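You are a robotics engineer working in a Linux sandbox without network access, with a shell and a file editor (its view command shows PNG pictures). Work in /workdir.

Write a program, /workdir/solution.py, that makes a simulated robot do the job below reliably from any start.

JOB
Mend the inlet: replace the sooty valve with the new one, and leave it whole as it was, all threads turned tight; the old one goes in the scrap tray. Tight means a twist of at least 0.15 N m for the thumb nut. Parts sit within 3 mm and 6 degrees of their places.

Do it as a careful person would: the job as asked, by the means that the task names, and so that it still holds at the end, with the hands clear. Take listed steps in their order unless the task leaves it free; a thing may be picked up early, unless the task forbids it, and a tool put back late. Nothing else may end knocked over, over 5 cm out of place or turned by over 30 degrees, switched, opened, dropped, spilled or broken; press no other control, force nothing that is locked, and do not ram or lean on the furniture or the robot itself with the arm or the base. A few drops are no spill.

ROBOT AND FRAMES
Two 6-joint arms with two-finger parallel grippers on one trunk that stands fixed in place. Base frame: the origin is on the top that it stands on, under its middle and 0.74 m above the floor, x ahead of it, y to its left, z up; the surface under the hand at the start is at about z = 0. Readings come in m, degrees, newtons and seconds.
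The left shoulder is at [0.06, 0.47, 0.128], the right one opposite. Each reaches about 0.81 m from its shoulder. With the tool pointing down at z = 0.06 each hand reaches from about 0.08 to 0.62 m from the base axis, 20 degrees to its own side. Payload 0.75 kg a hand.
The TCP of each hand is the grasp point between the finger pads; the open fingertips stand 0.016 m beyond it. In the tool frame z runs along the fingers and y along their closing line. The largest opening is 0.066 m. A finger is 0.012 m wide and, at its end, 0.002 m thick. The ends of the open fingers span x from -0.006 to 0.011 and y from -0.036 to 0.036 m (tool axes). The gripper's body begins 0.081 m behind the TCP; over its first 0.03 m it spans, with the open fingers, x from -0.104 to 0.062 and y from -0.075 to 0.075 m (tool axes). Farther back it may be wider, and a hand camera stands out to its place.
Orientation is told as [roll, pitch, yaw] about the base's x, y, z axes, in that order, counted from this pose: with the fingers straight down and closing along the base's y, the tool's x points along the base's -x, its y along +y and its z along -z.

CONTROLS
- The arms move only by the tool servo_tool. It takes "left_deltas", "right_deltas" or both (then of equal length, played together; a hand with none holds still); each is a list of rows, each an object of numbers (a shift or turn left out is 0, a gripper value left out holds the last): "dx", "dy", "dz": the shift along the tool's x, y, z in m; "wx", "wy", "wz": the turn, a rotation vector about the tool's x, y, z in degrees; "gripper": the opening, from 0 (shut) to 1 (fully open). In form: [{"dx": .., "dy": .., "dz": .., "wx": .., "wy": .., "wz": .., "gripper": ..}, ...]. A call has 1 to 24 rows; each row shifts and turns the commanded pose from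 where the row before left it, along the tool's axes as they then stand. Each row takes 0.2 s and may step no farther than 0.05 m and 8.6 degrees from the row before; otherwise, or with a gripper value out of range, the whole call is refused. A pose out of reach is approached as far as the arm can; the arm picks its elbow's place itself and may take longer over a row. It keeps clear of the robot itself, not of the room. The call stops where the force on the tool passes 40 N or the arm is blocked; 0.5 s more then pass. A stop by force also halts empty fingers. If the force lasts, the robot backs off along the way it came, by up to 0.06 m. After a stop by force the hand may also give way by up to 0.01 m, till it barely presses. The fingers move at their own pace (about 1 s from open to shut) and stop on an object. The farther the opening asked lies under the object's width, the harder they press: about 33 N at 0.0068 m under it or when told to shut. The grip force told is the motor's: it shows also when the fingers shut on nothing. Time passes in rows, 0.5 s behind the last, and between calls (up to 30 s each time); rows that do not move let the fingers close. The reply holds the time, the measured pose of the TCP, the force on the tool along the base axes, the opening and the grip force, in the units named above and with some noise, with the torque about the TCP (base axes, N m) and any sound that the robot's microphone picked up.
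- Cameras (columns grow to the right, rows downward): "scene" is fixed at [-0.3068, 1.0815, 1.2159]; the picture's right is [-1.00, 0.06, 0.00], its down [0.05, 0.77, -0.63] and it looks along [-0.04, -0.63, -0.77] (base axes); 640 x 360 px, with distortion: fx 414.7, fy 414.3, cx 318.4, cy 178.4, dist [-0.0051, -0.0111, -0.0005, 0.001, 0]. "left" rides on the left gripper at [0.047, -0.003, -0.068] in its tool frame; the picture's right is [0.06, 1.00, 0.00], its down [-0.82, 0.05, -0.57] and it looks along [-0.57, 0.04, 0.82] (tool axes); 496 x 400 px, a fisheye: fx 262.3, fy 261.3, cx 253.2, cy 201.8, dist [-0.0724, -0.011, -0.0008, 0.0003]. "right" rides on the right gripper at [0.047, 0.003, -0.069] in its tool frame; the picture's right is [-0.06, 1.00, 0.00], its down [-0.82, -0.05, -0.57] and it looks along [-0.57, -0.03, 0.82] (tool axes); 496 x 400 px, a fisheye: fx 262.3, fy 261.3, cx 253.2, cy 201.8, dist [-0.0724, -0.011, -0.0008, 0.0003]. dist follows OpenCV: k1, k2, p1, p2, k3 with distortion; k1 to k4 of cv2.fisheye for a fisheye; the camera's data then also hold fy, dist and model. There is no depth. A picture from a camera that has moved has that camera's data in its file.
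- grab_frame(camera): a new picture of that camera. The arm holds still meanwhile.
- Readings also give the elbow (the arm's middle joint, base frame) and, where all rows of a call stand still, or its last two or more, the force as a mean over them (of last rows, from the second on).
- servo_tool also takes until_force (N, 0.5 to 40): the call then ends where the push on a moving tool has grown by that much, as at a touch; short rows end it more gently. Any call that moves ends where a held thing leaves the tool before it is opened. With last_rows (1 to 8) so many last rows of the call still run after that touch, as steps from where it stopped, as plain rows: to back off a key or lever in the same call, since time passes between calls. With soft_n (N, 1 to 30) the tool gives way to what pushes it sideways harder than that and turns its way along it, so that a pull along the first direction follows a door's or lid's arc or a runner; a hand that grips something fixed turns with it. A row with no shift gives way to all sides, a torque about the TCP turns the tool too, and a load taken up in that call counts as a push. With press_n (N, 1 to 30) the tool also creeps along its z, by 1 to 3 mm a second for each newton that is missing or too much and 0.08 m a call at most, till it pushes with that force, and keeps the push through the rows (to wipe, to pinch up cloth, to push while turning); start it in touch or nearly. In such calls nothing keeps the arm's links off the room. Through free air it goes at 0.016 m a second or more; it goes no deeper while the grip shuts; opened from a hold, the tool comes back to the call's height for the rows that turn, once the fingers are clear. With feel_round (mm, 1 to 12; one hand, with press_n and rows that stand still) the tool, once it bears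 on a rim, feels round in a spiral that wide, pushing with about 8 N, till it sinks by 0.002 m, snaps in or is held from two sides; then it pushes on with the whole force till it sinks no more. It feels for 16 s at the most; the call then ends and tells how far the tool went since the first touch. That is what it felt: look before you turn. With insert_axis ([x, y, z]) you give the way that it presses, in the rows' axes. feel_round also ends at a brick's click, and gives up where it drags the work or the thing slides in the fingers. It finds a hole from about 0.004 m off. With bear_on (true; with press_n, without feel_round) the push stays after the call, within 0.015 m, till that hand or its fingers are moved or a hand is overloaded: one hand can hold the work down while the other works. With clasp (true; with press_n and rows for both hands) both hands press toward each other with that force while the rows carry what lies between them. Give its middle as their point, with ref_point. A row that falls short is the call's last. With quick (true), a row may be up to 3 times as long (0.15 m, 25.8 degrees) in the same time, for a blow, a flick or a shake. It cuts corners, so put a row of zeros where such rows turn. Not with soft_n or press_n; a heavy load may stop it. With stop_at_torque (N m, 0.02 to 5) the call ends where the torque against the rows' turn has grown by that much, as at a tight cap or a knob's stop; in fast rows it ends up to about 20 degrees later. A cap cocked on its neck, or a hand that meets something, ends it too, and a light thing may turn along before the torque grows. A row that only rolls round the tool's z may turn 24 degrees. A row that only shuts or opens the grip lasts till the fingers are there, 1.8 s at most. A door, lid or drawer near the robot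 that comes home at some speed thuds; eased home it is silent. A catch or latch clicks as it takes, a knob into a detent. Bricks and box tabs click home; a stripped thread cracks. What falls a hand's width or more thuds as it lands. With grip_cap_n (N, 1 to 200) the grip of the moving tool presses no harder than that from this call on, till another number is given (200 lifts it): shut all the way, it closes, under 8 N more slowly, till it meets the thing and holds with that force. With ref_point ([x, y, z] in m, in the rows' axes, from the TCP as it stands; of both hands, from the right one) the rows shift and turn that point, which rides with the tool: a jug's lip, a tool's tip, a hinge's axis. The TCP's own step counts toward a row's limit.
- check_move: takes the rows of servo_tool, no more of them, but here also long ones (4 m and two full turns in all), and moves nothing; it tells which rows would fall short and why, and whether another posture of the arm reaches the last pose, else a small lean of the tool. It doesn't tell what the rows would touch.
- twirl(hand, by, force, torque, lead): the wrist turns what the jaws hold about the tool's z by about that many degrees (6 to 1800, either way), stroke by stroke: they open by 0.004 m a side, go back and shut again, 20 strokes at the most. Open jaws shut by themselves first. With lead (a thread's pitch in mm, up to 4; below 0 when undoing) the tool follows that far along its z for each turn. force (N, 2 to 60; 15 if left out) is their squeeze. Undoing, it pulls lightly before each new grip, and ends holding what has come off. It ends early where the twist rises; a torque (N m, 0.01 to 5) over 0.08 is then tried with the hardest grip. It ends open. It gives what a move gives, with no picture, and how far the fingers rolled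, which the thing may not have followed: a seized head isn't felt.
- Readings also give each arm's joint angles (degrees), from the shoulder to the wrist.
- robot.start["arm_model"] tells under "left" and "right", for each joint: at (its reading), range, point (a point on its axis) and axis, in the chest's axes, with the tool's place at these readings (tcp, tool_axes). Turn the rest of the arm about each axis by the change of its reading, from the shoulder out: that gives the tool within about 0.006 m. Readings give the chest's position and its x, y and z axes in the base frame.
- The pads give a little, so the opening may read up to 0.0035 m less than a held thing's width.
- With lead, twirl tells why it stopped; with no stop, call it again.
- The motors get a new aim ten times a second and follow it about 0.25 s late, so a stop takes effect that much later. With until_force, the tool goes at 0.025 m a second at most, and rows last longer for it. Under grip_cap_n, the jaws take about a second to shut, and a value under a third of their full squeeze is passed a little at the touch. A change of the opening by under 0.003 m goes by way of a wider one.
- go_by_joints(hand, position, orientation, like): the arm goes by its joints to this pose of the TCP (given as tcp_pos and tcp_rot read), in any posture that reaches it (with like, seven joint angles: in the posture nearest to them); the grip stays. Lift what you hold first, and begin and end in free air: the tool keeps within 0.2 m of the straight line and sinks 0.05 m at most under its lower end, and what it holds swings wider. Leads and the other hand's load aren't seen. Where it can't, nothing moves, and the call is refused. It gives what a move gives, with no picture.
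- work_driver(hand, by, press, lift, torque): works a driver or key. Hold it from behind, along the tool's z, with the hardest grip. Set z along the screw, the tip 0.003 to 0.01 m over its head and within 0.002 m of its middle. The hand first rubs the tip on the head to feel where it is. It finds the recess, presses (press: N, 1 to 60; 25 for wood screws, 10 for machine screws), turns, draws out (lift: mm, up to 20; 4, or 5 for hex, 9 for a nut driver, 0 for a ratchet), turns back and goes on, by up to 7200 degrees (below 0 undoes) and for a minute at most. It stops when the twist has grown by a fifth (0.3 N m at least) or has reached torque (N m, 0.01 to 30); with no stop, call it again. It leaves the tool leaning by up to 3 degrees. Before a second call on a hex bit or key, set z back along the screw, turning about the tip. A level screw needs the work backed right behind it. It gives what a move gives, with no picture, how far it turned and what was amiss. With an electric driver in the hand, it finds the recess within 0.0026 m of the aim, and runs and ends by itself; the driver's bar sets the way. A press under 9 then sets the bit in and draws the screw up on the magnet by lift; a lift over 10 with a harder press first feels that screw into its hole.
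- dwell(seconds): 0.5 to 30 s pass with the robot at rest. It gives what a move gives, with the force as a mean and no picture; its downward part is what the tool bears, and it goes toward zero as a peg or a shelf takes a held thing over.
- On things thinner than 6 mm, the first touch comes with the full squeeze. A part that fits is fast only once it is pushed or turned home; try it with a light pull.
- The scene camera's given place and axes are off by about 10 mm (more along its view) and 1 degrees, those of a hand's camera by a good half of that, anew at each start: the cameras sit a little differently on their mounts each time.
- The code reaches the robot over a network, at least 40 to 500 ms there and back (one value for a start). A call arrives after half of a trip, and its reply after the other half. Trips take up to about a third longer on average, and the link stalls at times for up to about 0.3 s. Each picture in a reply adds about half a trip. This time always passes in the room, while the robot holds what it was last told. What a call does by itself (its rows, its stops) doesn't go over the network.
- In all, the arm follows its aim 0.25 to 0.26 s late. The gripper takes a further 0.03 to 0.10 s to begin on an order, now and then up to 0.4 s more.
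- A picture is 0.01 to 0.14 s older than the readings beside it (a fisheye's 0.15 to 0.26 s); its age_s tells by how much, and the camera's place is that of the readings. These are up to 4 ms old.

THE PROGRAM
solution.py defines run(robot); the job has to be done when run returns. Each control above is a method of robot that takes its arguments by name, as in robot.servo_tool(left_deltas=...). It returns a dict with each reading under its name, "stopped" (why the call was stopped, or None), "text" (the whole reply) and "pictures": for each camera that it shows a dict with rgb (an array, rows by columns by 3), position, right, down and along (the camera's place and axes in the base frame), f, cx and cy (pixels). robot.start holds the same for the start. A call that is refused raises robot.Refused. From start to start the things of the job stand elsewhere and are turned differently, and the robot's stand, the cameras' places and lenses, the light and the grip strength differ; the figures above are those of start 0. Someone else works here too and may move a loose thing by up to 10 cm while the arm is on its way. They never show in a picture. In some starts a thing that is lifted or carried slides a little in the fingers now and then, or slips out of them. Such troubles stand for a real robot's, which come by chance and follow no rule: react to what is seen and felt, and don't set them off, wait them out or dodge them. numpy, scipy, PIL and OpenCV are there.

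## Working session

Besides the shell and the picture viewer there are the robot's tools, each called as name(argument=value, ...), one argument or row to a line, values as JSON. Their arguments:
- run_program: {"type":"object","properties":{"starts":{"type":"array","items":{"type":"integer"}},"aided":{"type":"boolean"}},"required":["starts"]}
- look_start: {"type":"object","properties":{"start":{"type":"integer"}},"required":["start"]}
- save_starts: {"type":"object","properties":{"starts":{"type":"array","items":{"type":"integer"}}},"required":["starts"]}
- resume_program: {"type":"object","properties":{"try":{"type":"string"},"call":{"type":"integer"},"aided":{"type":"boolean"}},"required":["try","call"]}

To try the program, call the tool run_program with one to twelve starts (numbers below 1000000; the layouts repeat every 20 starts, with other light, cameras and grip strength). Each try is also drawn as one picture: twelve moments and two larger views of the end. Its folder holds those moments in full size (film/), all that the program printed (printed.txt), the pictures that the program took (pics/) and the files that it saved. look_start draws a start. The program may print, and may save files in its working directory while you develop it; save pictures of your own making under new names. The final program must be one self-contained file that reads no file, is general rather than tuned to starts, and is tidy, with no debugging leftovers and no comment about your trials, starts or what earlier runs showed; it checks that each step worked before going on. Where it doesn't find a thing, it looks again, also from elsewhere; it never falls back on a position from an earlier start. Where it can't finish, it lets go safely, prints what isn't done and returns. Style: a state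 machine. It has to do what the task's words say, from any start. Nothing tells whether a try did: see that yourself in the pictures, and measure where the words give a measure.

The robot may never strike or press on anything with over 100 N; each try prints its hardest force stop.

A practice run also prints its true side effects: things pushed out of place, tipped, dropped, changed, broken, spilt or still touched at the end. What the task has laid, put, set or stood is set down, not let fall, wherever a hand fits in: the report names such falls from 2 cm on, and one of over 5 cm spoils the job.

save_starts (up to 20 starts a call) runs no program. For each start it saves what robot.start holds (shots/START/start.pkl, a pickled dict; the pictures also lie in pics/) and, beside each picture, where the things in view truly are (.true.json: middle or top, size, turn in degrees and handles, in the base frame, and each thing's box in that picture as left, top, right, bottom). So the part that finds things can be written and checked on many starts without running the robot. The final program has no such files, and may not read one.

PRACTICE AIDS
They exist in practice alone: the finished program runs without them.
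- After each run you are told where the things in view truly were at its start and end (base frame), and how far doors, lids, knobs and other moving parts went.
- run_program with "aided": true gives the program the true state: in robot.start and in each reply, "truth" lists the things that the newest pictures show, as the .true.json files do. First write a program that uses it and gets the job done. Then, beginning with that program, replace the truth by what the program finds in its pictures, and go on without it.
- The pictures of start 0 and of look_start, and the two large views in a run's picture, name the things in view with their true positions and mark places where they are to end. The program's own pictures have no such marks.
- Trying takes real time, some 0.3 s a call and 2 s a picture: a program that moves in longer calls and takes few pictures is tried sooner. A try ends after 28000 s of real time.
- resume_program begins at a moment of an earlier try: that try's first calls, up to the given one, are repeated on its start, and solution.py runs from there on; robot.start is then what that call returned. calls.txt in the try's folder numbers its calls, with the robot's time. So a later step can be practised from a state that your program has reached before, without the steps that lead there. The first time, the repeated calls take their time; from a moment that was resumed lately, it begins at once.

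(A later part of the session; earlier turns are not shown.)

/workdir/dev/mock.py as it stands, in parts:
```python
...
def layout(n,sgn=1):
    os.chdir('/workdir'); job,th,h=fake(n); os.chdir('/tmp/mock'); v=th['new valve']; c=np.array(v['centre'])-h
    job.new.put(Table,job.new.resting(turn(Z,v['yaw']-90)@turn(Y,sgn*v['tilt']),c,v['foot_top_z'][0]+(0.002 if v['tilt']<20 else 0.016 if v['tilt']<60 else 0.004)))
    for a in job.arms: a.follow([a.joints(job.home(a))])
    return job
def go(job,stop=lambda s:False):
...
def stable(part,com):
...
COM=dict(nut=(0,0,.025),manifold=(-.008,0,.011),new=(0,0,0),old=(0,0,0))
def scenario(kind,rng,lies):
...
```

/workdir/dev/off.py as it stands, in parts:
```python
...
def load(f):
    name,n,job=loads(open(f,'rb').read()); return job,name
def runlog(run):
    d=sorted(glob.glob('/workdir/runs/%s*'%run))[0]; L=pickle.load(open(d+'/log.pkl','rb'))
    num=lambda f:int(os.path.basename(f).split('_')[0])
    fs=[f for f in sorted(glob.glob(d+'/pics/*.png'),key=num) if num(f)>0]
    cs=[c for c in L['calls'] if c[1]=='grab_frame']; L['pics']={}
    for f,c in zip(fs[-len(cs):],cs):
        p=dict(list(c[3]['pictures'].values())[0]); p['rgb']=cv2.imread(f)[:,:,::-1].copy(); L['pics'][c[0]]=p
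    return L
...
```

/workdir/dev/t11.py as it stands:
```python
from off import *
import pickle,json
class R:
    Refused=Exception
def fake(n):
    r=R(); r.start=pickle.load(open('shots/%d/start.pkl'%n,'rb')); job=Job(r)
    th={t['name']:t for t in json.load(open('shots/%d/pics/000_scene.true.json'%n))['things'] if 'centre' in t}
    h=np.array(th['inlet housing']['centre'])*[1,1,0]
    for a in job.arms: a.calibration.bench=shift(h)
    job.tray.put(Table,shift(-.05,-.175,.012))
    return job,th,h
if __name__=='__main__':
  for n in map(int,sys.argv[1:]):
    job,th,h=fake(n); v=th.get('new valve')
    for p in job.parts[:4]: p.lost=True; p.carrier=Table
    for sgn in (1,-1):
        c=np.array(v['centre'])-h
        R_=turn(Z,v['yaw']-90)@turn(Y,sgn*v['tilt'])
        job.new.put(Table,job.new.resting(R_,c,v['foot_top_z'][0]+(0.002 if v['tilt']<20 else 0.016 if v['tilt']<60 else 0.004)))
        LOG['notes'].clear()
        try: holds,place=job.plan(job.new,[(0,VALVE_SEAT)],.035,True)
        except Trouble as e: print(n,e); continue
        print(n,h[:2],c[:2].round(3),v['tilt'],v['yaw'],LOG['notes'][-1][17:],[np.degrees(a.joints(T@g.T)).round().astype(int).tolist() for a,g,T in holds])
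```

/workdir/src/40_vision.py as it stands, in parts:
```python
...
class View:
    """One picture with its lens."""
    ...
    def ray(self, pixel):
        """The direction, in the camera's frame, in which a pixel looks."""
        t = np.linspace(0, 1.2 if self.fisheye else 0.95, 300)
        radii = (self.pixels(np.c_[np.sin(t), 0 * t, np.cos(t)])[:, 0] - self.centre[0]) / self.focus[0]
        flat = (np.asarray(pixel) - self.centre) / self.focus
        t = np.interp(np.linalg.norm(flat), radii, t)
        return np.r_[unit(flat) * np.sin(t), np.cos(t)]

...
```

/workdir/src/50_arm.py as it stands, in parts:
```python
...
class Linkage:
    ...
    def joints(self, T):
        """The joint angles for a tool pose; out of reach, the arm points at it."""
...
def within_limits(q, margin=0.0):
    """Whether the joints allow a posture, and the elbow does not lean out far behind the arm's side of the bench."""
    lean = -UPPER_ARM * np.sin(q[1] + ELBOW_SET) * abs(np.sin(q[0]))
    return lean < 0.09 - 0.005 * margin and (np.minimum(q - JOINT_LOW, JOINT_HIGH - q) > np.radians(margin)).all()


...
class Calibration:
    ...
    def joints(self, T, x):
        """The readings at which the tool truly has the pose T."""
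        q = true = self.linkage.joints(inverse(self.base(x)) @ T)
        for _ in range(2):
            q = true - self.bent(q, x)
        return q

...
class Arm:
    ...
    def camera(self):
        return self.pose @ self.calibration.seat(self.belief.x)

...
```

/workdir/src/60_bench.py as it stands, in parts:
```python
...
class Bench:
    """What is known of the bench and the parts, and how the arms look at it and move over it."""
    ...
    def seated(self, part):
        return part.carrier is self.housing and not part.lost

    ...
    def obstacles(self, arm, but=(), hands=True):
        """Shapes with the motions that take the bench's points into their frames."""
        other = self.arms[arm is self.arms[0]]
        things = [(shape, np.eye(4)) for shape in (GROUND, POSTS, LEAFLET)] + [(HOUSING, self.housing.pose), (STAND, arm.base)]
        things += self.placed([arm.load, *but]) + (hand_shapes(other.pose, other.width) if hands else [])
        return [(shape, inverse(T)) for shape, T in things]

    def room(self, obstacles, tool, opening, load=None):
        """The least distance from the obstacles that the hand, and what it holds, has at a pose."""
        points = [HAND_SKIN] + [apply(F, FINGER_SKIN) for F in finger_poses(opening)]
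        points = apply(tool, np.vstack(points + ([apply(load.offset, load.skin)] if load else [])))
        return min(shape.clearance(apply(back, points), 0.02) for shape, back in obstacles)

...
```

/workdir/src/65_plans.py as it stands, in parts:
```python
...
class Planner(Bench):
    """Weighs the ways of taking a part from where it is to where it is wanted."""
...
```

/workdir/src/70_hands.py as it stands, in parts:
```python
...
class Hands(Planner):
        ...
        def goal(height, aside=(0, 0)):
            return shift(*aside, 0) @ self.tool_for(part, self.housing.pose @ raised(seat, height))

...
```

```bash
cd /workdir && cat > dev/t15.py <<'E'
import sys; a=sys.argv[:]; sys.argv=['x','none']
from mock import *
kind=a[1]; job=layout(0); lies=stable(job.nuts[0] if kind=='nut' else getattr(job,kind),np.array(COM[kind]))
_r=Bench.route
def route(s,arm,goal,op):
    p=_r(s,arm,goal,op)
    if not p:
        ob=s.obstacles(arm); w=max(arm.width,op or 0)
        print('  no way',arm.name,'load' if arm.load else '',np.degrees(arm.q).round(),'->',np.degrees(arm.joints(goal)).round(),(goal[:3,3]*1000).round(),'rooms',[round(1000*s.room(ob,T,w,arm.load),1) for T in (arm.pose,goal)],within_limits(arm.joints(goal),-2))
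    return p
Bench.route=route
_o=Planner.options
def options(s,part,holds,places,lift,picking=False):
    f=_o(s,part,holds,places,lift,picking); print('  options',len(holds),'->',len(f),[(k[0].name[0],part.grasps.index(k[1])) for k in f][:8] if picking else ''); return f
Planner.options=options
_m=Planner.meeting
def meeting(s,part,g,a,t,b):
    c,T=_m(s,part,g,a,t,b); M.append(round(c,1)); return c,T
Planner.meeting=meeting
for seed in map(int,a[2:]):
    n,job,part,p,d=scenario(kind,np.random.default_rng(seed),lies); M=[]
    print(seed,go(job,lambda st:job.seated(part))[-1],M)
E
python3 dev/t15.py nut 0 26 52 78 15 54 1 | cut -c1-220 | sed 's/np.float64//g'; python3 dev/t15.py manifold 0 14 12 | cut -c1-220| sed 's/np.float64//g';  python3 dev/t15.py new 9 17 | cut -c1-220| sed 's/np.float64//g'
```

```text
  options 360 -> 12 [('l', 140), ('l', 142), ('l', 156), ('l', 162), ('l', 163), ('l', 164), ('l', 165), ('l', 166)]
  options 0 -> 0 
  options 24 -> 24 
  no way left  [-104.  -32.  154.  114.   49.   48.] -> [ -2. -21. 100.   0. 102.  -2.] [ 40. 490. 290.] rooms [20.0, 20.0] True
0 start_nut FAIL the left arm finds no clear way [(6.1), (6.4), (6.4), (6.2), (6.1), (5.4)]
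  options 360 -> 8 [('l', 48), ('l', 49), ('l', 72), ('l', 73), ('l', 96), ('l', 97), ('l', 120), ('l', 121)]
  options 2 -> 2 
  no way left load [-66.  -0. 135.  32.  59.  52.] -> [ -74.   65.   11.   25.  150. -147.] [  0. -41. 177.] rooms [(13.1), (12.0)] False
  no way left load [ -2. -21. 100.   0. 102.  -2.] -> [ -74.   65.   11.   25.  150. -147.] [  0. -41. 177.] rooms [20.0, (12.0)] False
26 start_nut FAIL the left arm finds no clear way []
  options 360 -> 4 [('l', 96), ('l', 120), ('r', 96), ('r', 120)]
  options 0 -> 0 
  options 24 -> 12 
  no way right  [  2. -21. 100.   0. 102.   2.] -> [ 89.  58.  30. -26.  93. -87.] [-98.  88.  64.] rooms [20.0, (4.2)] True
52 start_nut FAIL the right arm finds no clear way [(4.2), (3.8), (4.4), (3.9), (3.6), (3.8)]
  options 360 -> 6 [('l', 24), ('l', 48), ('l', 49), ('r', 24), ('r', 48), ('r', 49)]
  options 6 -> 6 
  no way right load [ 84.  50.  53. -27. 106. -44.] -> [  59.   64.   11.   22.  152. -151.] [  2.  40. 177.] rooms [20.0, (12.0)] False
  no way right load [  2. -21. 100.   0. 102.   2.] -> [  59.   64.   11.   22.  152. -151.] [  2.  40. 177.] rooms [20.0, (12.0)] False
78 start_nut FAIL the right arm finds no clear way []
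  options 360 -> 2 [('r', 72), ('r', 73)]
  options 0 -> 0 
  options 24 -> 24 
15 start_nut FAIL no hand can take the thumb nut as it lies []
  options 360 -> 2 [('l', 72), ('l', 73)]
  options 0 -> 0 
  options 24 -> 12 
54 start_nut FAIL no hand can take the thumb nut as it lies []
  options 360 -> 23 [('l', 132), ('l', 133), ('l', 134), ('l', 135), ('l', 152), ('l', 154), ('l', 156), ('l', 158)]
  options 0 -> 0 
  options 24 -> 12 
1 start_nut FAIL no hand can take the thumb nut as it lies []
  options 116 -> 23 [('l', 8), ('l', 9), ('l', 10), ('l', 11), ('l', 21), ('l', 22), ('l', 23), ('l', 24)]
  options 0 -> 0 
  options 12 -> 10 
0 fit_manifold FAIL no hand can take the manifold as it lies []
  options 116 -> 9 [('l', 8), ('l', 9), ('l', 21), ('l', 34), ('l', 35), ('l', 36), ('l', 37), ('l', 48)]
  options 0 -> 0 
  options 12 -> 10 
14 fit_manifold FAIL no hand can take the manifold as it lies []
  options 116 -> 6 [('l', 52), ('l', 53), ('l', 54), ('l', 55), ('l', 56), ('l', 57)]
  options 6 -> 0 
  options 12 -> 6 
12 fit_manifold FAIL no hand can take the manifold as it lies []
  options 204 -> 20 [('l', 10), ('l', 11), ('l', 12), ('l', 13), ('l', 25), ('l', 26), ('l', 27), ('l', 28)]
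  options 0 -> 0 
  options 84 -> 84 
  no way left  [-109.  -14.  153.   92.   70.  -21.] -> [ -2. -21. 100.   0. 102.  -2.] [-10. 440. 290.] rooms [20.0, 20.0] True
9 fit_valve FAIL the left arm finds no clear way [(3.2), (2.9), (2.2), (3.8), (3.6), (2.1)]
  options 204 -> 25 [('l', 5), ('l', 6), ('l', 7), ('l', 20), ('l', 21), ('l', 22), ('l', 35), ('l', 36)]
  options 0 -> 0 
  options 84 -> 84 
  no way left  [ -2. -21. 100.   0. 102.  -2.] -> [-89.  61.  28.  39. 111.  -0.] [-126.  -20.   77.] rooms [20.0, (13.0)] True
17 fit_valve FAIL the left arm finds no clear way [(2.6), (3.3), (2.1), (2.5), (3.1), (2.0)]
```

```bash
cd /workdir && python3 - <<'E'
import json,glob
for f in glob.glob('shots/2/pics/*.true.json'):
    for t in json.load(open(f))['things']:
        if t['name'] in('workshop manual','mug'): print(t['name'],t['size'],t['centre'],t['yaw'])
import sys; sys.path.insert(0,'/workdir/dev')
from off import *
# table's front edge from a hand picture
L=runlog('013_start2'); job,_=load('runs/013_start2/state_557.pkl'); a=job.arms[1]; v=View(L['pics'][557])
for px in ((1180-992,272),(1240-992,246),(1310-992,212)):
    r=a.camera[:3,:3]@v.ray(px); print((a.camera[:3,3]-r*a.camera[2,3]/r[2]).round(3))
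E
```

```text
workshop manual [0.15, 0.21, 0.018] [0.455, -0.43, 0.009] -84.0
workshop manual [0.15, 0.21, 0.018] [0.455, -0.43, 0.009] -84.0
workshop manual [0.15, 0.21, 0.018] [0.455, -0.43, 0.009] -84.0
[-0.429 -0.089  0.   ]
[-0.43  -0.182  0.   ]
[-0.43  -0.269  0.   ]
```

```bash
cd /workdir && ls && wc -l src/*.py && ls runs
```

```text
build.py
dev
pics
runs
shots
solution.py
src
start0
tmp
  114 src/10_geometry.py
  117 src/20_shapes.py
  175 src/30_parts.py
  201 src/40_vision.py
   43 src/45_search.py
  273 src/50_arm.py
  261 src/60_bench.py
  112 src/65_plans.py
  177 src/70_hands.py
  117 src/75_nuts.py
  188 src/80_job.py
 1778 total
002_start0
003_start0
004_start0
005_start0
006_start0
006_start1
006_start2
007_start0
008_start0
009_start0
010_start0
011_start0
012_start1
012_start2
012_start3
013_start0
013_start1
013_start2
013_start3
013_start4
013_start5
```

```bash
cd /workdir && cat src/00*.py src/10_geometry.py src/20_shapes.py src/30_parts.py
```

```text
import itertools

import cv2
import numpy as np
from scipy.linalg import block_diag
from scipy.spatial import ConvexHull
from scipy.spatial.transform import Rotation

X, Y, Z = np.eye(3)
DOWN = np.diag([-1.0, 1.0, -1.0])


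# ------------------------------------------------------------------ rigid motions

def pose(R=np.eye(3), p=(0, 0, 0)):
    T = np.eye(4)
    T[:3, :3], T[:3, 3] = R, p
    return T


def shift(*p):
    return pose(p=np.ravel(p))


def turn(axis, degrees):
    return pose(cv2.Rodrigues(np.radians(degrees) * np.asarray(axis))[0])


def inverse(T):
    return pose(T[:3, :3].T, -T[:3, :3].T @ T[:3, 3])


def apply(T, points):
    return np.asarray(points) @ T[:3, :3].T + T[:3, 3]


def unit(v):
    return v / (np.linalg.norm(v, axis=-1, keepdims=True) + 1e-12)


def rotvec(R):
    return Rotation.from_matrix(R).as_rotvec()


def nudge(x):
    """The pose that six numbers (shift, rotation vector) stand for."""
    return pose(cv2.Rodrigues(x[3:])[0], x[:3])


def six(T):
    return np.r_[T[:3, 3], rotvec(T[:3, :3])]


def gap(A, B):
    """Shift and rotation vector that lead from B to A, along the outer axes."""
    return np.r_[A[:3, 3] - B[:3, 3], rotvec(A[:3, :3] @ B[:3, :3].T)]


def moved(T, x):
    return pose(cv2.Rodrigues(x[3:])[0] @ T[:3, :3], T[:3, 3] + x[:3])


def distance(A, B):
    """Metres and degrees between two poses."""
    x = gap(A, B)
    return np.linalg.norm(x[:3]), np.degrees(np.linalg.norm(x[3:]))


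def angle(a, b):
    return np.degrees(np.arccos(np.clip(unit(a) @ unit(b), -1, 1)))


def aligning(a, b):
    """The least rotation that lays direction a along b."""
    axis = np.cross(a, b)
    return turn(unit(axis if np.linalg.norm(axis) > 1e-6 else np.cross(a, (0.6, 0.8, 0.1))), angle(a, b))


def adjoint(T):
    """Carries six numbers given in the frame T into the frame that T is given in."""
    A = np.zeros((6, 6))
    A[:3, :3] = A[3:, 3:] = T[:3, :3]
    A[:3, 3:] = np.cross(T[:3, 3], T[:3, :3].T).T
    return A


def spread(metres, degrees):
    """A covariance of a pose from standard deviations."""
    return np.diag(np.r_[np.ones(3) * metres, np.radians(np.ones(3) * degrees)] ** 2)


def around(point, covariance):
    """A covariance of a pose that is meant about a point of the model."""
    A = adjoint(shift(point))
    return A @ covariance @ A.T


def raised(T, height):
    return shift(0, 0, height) @ T


def downward(p, yaw=0.0):
    """A tool pose at p with the fingers straight down."""
    return shift(p) @ turn(Z, yaw) @ pose(DOWN)


def between(A, B, step, degrees):
    """Poses on the straight way from A to B, without A."""
    metres, turned = distance(A, B)
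    n = max(1, int(np.ceil(max(metres / step, turned / degrees))))
    x = gap(B, A)
    return [moved(A, x * i / n) for i in range(1, n + 1)]


# ------------------------------------------------------------------ shapes

class Lump:
    """A convex piece of one colour; a piece without colour only hides and blocks."""

    def __init__(self, corners, colour=None):
        corners = np.asarray(corners, float)
        hull = ConvexHull(corners)
        self.corners, self.colour = corners[hull.vertices], colour
        self.planes = np.unique(hull.equations.round(6), axis=0)
        self.middle = self.corners.mean(0)
        self.radius = np.linalg.norm(self.corners - self.middle, axis=1).max()

    def outline(self, eye, step):
        """Points of the silhouette seen from eye, with tangents and outward normals."""
        look = unit(self.middle - eye)
        a = unit(np.cross(look, np.eye(3)[np.argmin(abs(look))]))
        rays = self.corners - eye
        flat = rays @ np.c_[a, np.cross(look, a)] / np.maximum(rays @ look, 1e-3)[:, None]
        ring = cv2.convexHull((flat * 1000).astype(np.float32), returnPoints=False).ravel()
        loop = self.corners[np.r_[ring, ring[0]]]
        run = np.r_[0, np.cumsum(np.linalg.norm(np.diff(flat[np.r_[ring, ring[0]]], axis=0), axis=1))]
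        at = np.arange(step / 2, run[-1], step)
        k = np.searchsorted(run, at) - 1
        side = loop[k + 1] - loop[k]
        points = loop[k] + side * ((at - run[k]) / (run[k + 1] - run[k]))[:, None]
        out = unit(np.cross(side, points - eye))
        return points, unit(side), out * np.sign(((points - self.middle) * out).sum(1))[:, None]

    def hides(self, eye, points, margin):
        """Which points lie behind this piece, grown by margin."""
        rays = points - eye
        room = margin - self.planes[:, 3] - self.planes[:, :3] @ eye
        rate = rays @ self.planes[:, :3].T
        with np.errstate(divide="ignore", invalid="ignore"):
            at = room / rate
        enter = np.where(rate < 0, at, 0).max(1)
        leave = np.where(rate >= 0, at, 1e9).min(1)
        return (enter < leave) & (enter < 1 - 2.5 * max(margin, 0.0003) / np.linalg.norm(rays, axis=1))

    def clearance(self, points):
        return (points @ self.planes[:, :3].T + self.planes[:, 3]).max(1)


class Mark:
    """A closed line on a face that looks up, with the colours inside and outside it."""

    def __init__(self, corners, z, inside, outside):
        self.loop = np.c_[np.vstack([corners, corners[:1]]), np.full(len(corners) + 1, z)]
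        self.run = np.r_[0, np.cumsum(np.linalg.norm(np.diff(self.loop, axis=0), axis=1))]
        self.size, self.inside, self.outside = np.ptp(corners, axis=0).min(), inside, outside

    def outline(self, eye, step):
        """Points of the line with tangents and outward normals; none if it looks too thin from eye."""
        far, facing = np.linalg.norm(eye - self.loop[0]), unit(eye - self.loop[0])[2]
        at = np.arange(step * far / 3, self.run[-1] if facing > max(0.3, 0.022 * far / self.size) else 0, 0.75 * step * far)
        k = np.searchsorted(self.run, at) - 1
        tangents = unit(self.loop[k + 1] - self.loop[k])
        return self.loop[k] + tangents * (at - self.run[k])[:, None], tangents, np.cross(tangents, Z)


class Shape:
    def __init__(self, lumps, marks=()):
        self.lumps, self.marks = list(lumps), list(marks)
        self.corners = np.vstack([lump.corners for lump in self.lumps])

    def hides(self, eye, points, margin):
        return np.any([lump.hides(eye, points, margin) for lump in self.lumps], axis=0)

    def clearance(self, points, far=0.05):
        """The least distance of the points from the shape, or far if it is more."""
        least = far
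        for lump in self.lumps:
            near = points[((points - lump.middle) ** 2).sum(1) < (lump.radius + far) ** 2]
            if len(near):
                least = min(least, lump.clearance(near).min())
        return least

    def skin(self, step):
        """Points spread over the surface."""
        points = []
        for lump in self.lumps:
            for a, b, c in lump.corners[ConvexHull(lump.corners).simplices]:
                n = int(np.ceil(max(np.linalg.norm([b - a, c - a, c - b], axis=1)) / step))
                points += [a + (b - a) * i / n + (c - a) * j / n for i in range(n + 1) for j in range(n + 1 - i)]
        points = np.array(points)
        return points[np.unique(np.round(points / step), axis=0, return_index=True)[1]]

    def edges(self, eye, step):
        """The lines that eye can see: points, tangents, outward normals, colour inside, colour outside."""
        lines = [(*lump.outline(eye, step), lump.colour, None, lump) for lump in self.lumps if lump.colour]
        lines += [(*mark.outline(eye, step), mark.inside, mark.outside, None) for mark in self.marks]
        for points, tangents, out, inside, outside, own in lines:
            seen = ~self.hides(eye, points, -0.0002)
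            for lump in self.lumps:
                if own and lump is not own and lump.colour == inside:
                    seen &= ~lump.hides(eye, eye + 3 * (points + 0.0008 * out - eye), 0)
            yield points[seen], tangents[seen], out[seen], inside, outside


def ring(r, x=0.0, y=0.0, n=24):
    a = np.arange(n) * 2 * np.pi / n
    return np.c_[x + r * np.cos(a), y + r * np.sin(a)]


def rounded(hx, hy, r):
    a = np.linspace(0, np.pi / 2, 7)
    return np.vstack([np.c_[sx * (hx - r) + r * np.cos(a + k * np.pi / 2), sy * (hy - r) + r * np.sin(a + k * np.pi / 2)]
                      for k, (sx, sy) in enumerate([(1, 1), (-1, 1), (-1, -1), (1, -1)])])


def prism(outline, low, high, colour=None, at=np.eye(4)):
    return Lump(apply(at, [(x, y, z) for z in (low, high) for x, y in outline]), colour)


def block(xs, ys, zs, colour=None):
    return Lump(list(itertools.product(xs, ys, zs)), colour)
# ------------------------------------------------------------------ the parts
# The bench frame has its origin on the table under the housing as it first stands, y along the studs
# and x against the red arrow. A part's frame has its origin in the face that it is seated on.

STUD_Y = 0.038
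BOARD, PLATE, TRAY = (0.12, 0.26), (0.062, 0.07), (0.055, 0.075)
BOARD_TOP, PLATE_TOP, PORT_TOP, STUD_TOP, TRAY_FLOOR = 0.012, 0.021, 0.104, 0.127, 0.004
VALVE_THICK, MANIFOLD_THICK = 0.007, 0.006
FLANGE = rounded(0.023, 0.050, 0.014)
NUT_HEIGHT, NUT_HEAD, THREAD = 0.036, 0.012, 0.0065
PIPE_HEIGHT, PIPE_RADIUS, PIPE_BEND = 0.024, 0.013, 0.018
ALONG_Y, ALONG_X = turn(X, -90), turn(Y, 90)

HOUSING = Shape(
    [prism(rounded(*PLATE, 0.002), BOARD_TOP, PLATE_TOP, "blue"),
     prism(rounded(0.019, 0.048, 0.012), 0.05, PORT_TOP),
     block((-0.024, 0.024), (-0.03, 0.03), (PLATE_TOP, 0.05)),
     prism(ring(0.031, n=12), -0.042, 0.042, at=shift(0, 0, 0.053) @ ALONG_Y),
     prism(ring(0.008, n=8), -0.07, 0.07, at=shift(0, 0, 0.053) @ ALONG_Y)]
    + [prism(ring(0.003, 0, y, 8), PORT_TOP, STUD_TOP) for y in (-STUD_Y, STUD_Y)],
    [Mark(np.array([(-0.060, 0), (-0.042, -0.016), (-0.042, 0.016)]), PLATE_TOP, "red", "blue")])


def stud_holes(z, colour):
    return [Mark(ring(0.0035, 0, y), z, None, colour) for y in (-STUD_Y, STUD_Y)]


def valve_shape(colour, marks=()):
    cage = [(s * w, y, z) for s in (-1, 1) for y in (-0.016, 0.016) for w, z in ((0.013, 0), (0.002, -0.026))]
    return Shape([prism(FLANGE, 0, VALVE_THICK, colour), Lump(cage)], marks)


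def tray_shape():
    rim = rounded(*TRAY, 0.008)
    walls = [rim[side * rim[:, k] > TRAY[k] - 0.0035] for k in (0, 1) for side in (-1, 1)]
    return Shape([prism(rim, 0, TRAY_FLOOR, "yellow")] + [prism(wall, 0, 0.03, "yellow") for wall in walls])


NEW_VALVE = valve_shape("red", [Mark(rounded(0.0106, 0.0136, 0.002), VALVE_THICK, None, "red"), *stud_holes(VALVE_THICK, "red")])
SOOTY_VALVE, SCRAP_TRAY = valve_shape("soot"), tray_shape()
MANIFOLD = Shape(
    [prism(FLANGE, 0, MANIFOLD_THICK, "grey"),
     Lump(np.vstack([apply(shift(-PIPE_BEND, 0, MANIFOLD_THICK) @ turn(Y, -a), np.c_[ring(PIPE_RADIUS, PIPE_BEND, n=20), np.zeros(20)])
                     for a in range(0, 91, 15)]), "grey"),
     prism(ring(PIPE_RADIUS), -0.030, -PIPE_BEND, "grey", shift(0, 0, PIPE_HEIGHT) @ ALONG_X),
     prism(ring(0.0145), -0.052, -0.030, "dark", shift(0, 0, PIPE_HEIGHT) @ ALONG_X)],
    stud_holes(MANIFOLD_THICK, "grey"))
NUT = Shape([prism(ring(0.0108), NUT_HEIGHT - NUT_HEAD, NUT_HEIGHT, "brass"),
             prism(ring(0.006), 0, NUT_HEIGHT - NUT_HEAD, "brass")],
            [Mark(ring(0.0032), NUT_HEIGHT, None, "brass")])

VALVE_SEAT = shift(0, 0, PORT_TOP)
MANIFOLD_SEAT = raised(VALVE_SEAT, VALVE_THICK)
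NUT_SEATS = [shift(0, y, MANIFOLD_THICK) @ MANIFOLD_SEAT for y in (STUD_Y, -STUD_Y)]

GROUND = Shape([block((-0.6, 0.6), (-0.8, 0.8), (-0.1, 0)), prism(rounded(*BOARD, 0.002), 0, BOARD_TOP)])
POSTS = Shape([block((x - 0.015, x + 0.015), (y - 0.004, y + 0.004), (0, 0.042)) for x in (-0.055, 0.055) for y in (0.149, 0.201)])
LEAFLET = Shape([Lump([(x, y, z) for y in (-0.32, 0.32) for x, z in ((0.146, 0), (0.275, 0.27), (0.4, 0.27), (0.4, 0))])])
# In the base frame: the mast, the feet of the arms, and the wall beside the bench.
STAND = Shape([prism(ring(0.048, n=10), 0, 0.08), prism(ring(0.035, n=10), 0, 0.8), block((-0.5, 1), (-0.8, -0.63), (0, 0.8))]
              + [lump for y in (-0.47, 0.47) for lump in (prism(ring(0.112, 0.06, y, 10), 0, 0.03), prism(ring(0.08, 0.06, y, 10), 0, 0.17),
                                                         block((-0.15, 0.06), (y - 0.06, y + 0.06), (0, 0.08)))])

# The finger on the tool's +y side, with y counted from half the opening.
FINGER_LINES = [((0.00905, -0.00063, 0.01425), (0.0007, -0.00075, 0.01399), (0, -1, 1), 6),
                ((-0.0011, -0.00049, 0.01297), (-0.02366, 0.00581, -0.04888), (-1, -1, 0), 20),
                ((0.00936, 0.00164, 0.01302), (0.0183, 0.02157, -0.03223), (1, 1, 0.5), 20)]
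FINGER = Shape([Lump([(x, y, 0.015) for x in (0.0003, 0.0092) for y in (-0.0006, 0.0012)]
                     + [(x, y, -0.05) for x in (-0.0245, 0.022) for y in (0.006, 0.029)]),
                prism(ring(0.014, n=10), 0.007, 0.03, at=shift(0.017, 0, -0.053) @ ALONG_Y),
                block((-0.03, 0.022), (0.007, 0.035), (-0.081, -0.05))])
# Hand and wrist behind the fingers, with a margin.
HAND = Shape([block((-0.109, 0.067), (-0.08, 0.08), (-0.14, -0.076)),
              block((0.025, 0.07), (-0.025, 0.025), (-0.08, -0.058)),
              prism(ring(0.06, n=8), -0.25, -0.14)])
HAND_SKIN, FINGER_SKIN = HAND.skin(0.014), np.vstack([FINGER.skin(0.006), FINGER.lumps[0].corners])


def finger_poses(width):
    return [pose(np.diag([1.0, side, 1.0]), (0, side * width / 2, 0)) for side in (1, -1)]


def hand_shapes(tool, width):
    return [(HAND, tool)] + [(FINGER, tool @ F) for F in finger_poses(width)]


LIFTING, FITTING, UNDOING = range(3)


class Grasp:
    """A way to hold a part: the point of the pads given by pad lies on contact.

    Its use tells whether it only lifts the part, can also put it on its seat, or can take it off there too.
    The hand may come at the part askew by one of the angles in skews, since the closing fingers square it.
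    """

    def __init__(self, contact, approach, closing, pad, width, opening, cost, use=LIFTING, skews=(0,)):
        R = np.array([np.cross(closing, approach), closing, approach]).T
        self.contact, self.T = np.asarray(contact), pose(R, np.asarray(contact) - R @ pad)
        self.width, self.opening, self.cost, self.use = width, opening, cost, use
        self.skews = [(abs(skew) / 25, shift(contact) @ turn(Y, skew) @ shift(-self.contact)) for skew in skews]


def turned(direction, axis, degrees):
    return turn(axis, degrees)[:3, :3] @ direction


def flange_grasps(thick, leans):
    """Grasps across the width of a flange near its ends, and pinches of its corners."""
    grasps = []
    for end, side in itertools.product((1, -1), repeat=2):
        grasps += [Grasp((0, 0.028 * end, thick / 2), turned(-Z, X, -lean * end), side * X, (0.004, 0, 0.008), 0.046, 0.06, 1.5)
                   for lean in leans]
        grasps += [Grasp((0.014 * edge, 0.031 * end, thick / 2), turned(-edge * X, Z, lean * end * edge), side * Z,
                         (0.004, 0, 0.008), thick, 0.034, 1.0 + abs(lean - 20) / 50, skews=(0, -20, 20, -38, 38))
                   for edge in (1, -1) for lean in (-20, 0, 20, 40, 60)]
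    return grasps


VALVE_GRASPS = flange_grasps(VALVE_THICK, (45, 90, 135, 160, 180)) + [
    Grasp((0, y, VALVE_THICK / 2), turned(-Z, X, lean), side * X, (0.004, 0, 0.008), 0.046, 0.06, abs(lean) / 20 + abs(y) * 60, UNDOING)
    for y in (0, -0.012, 0.012) for lean in (0, -12, 12, -22, 22, -32, 32) for side in (1, -1)]
MANIFOLD_GRASPS = flange_grasps(MANIFOLD_THICK, (90, 135, 180)) + [
    Grasp((-0.012, 0, PIPE_HEIGHT - 0.002), turned(-Z, Y, lean), side * Y, (0.003, 0, 0.004), 0.026, 0.042, abs(lean) / 10, UNDOING)
    for lean in (0, -15, 15) for side in (1, -1)]
NUT_GRASPS = [
    Grasp((0, 0, z), turned(turned(-Z, Y, lean), Z, yaw), turned(side * Y, Z, yaw), pad, width, width + 0.011, cost, use)
    for z, pad, width, leans, cost, use in [(0.03, (0, 0, 0.001), 0.022, [0], 0, UNDOING),
                                            (0.03, (0.004, 0, 0.007), 0.022, [38, 50], 1.5, FITTING),
                                            (0.03, (0.004, 0, 0.007), 0.022, [78, 105], 1.0, LIFTING),
                                            (0.008, (0.004, 0, 0.0105), 0.012, [105, 130, 170], 1.5, LIFTING)]
    for lean in leans for yaw in range(0, 360, 30) for side in ((1, -1) if lean else (1,))]


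class Table:
    pose = np.eye(4)


class Part:
    """A loose part, carried by the table, the housing or an arm.

    lying lists the directions of the part that may point down when it lies about.
    """

    def __init__(self, name, shape, colour, grasps, symmetry, lying, doubt=spread(0.004, 5)):
        self.name, self.shape, self.colour, self.grasps = name, shape, colour, grasps
        self.lying = [aligning(np.asarray(down, float), -Z) for down in lying]
        self.twins = [turn(Z, 360 * k / symmetry) for k in range(symmetry)]
        self.skin = shape.skin(0.006)
        self.doubt = around(self.skin.mean(0), doubt)
        self.carrier, self.offset, self.grasp, self.lost, self.leads = Table, np.eye(4), None, True, None

    @property
    def place(self):
        return self.carrier.pose @ self.offset

    @property
    def middle(self):
        return apply(self.place, self.skin.mean(0))

    def put(self, carrier, place):
        self.carrier, self.offset, self.lost, self.leads = carrier, inverse(carrier.pose) @ place, False, None

    def lose(self):
        self.put(Table, self.place)
        self.lost = True

    def nearest_twin(self, place, like):
        return min((place @ twin for twin in self.twins), key=lambda T: distance(T, like)[1])

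    def resting(self, R, p, height):
        """The pose turned by R in which the part rests at p on ground of that height."""
        corners = apply(R, self.shape.corners)
        middle = (corners.min(0) + corners.max(0)) / 2
        return shift(*(np.asarray(p)[:2] - middle[:2]), height - corners[:, 2].min()) @ Rcat: 'src/00*.py': No such file or directory
```

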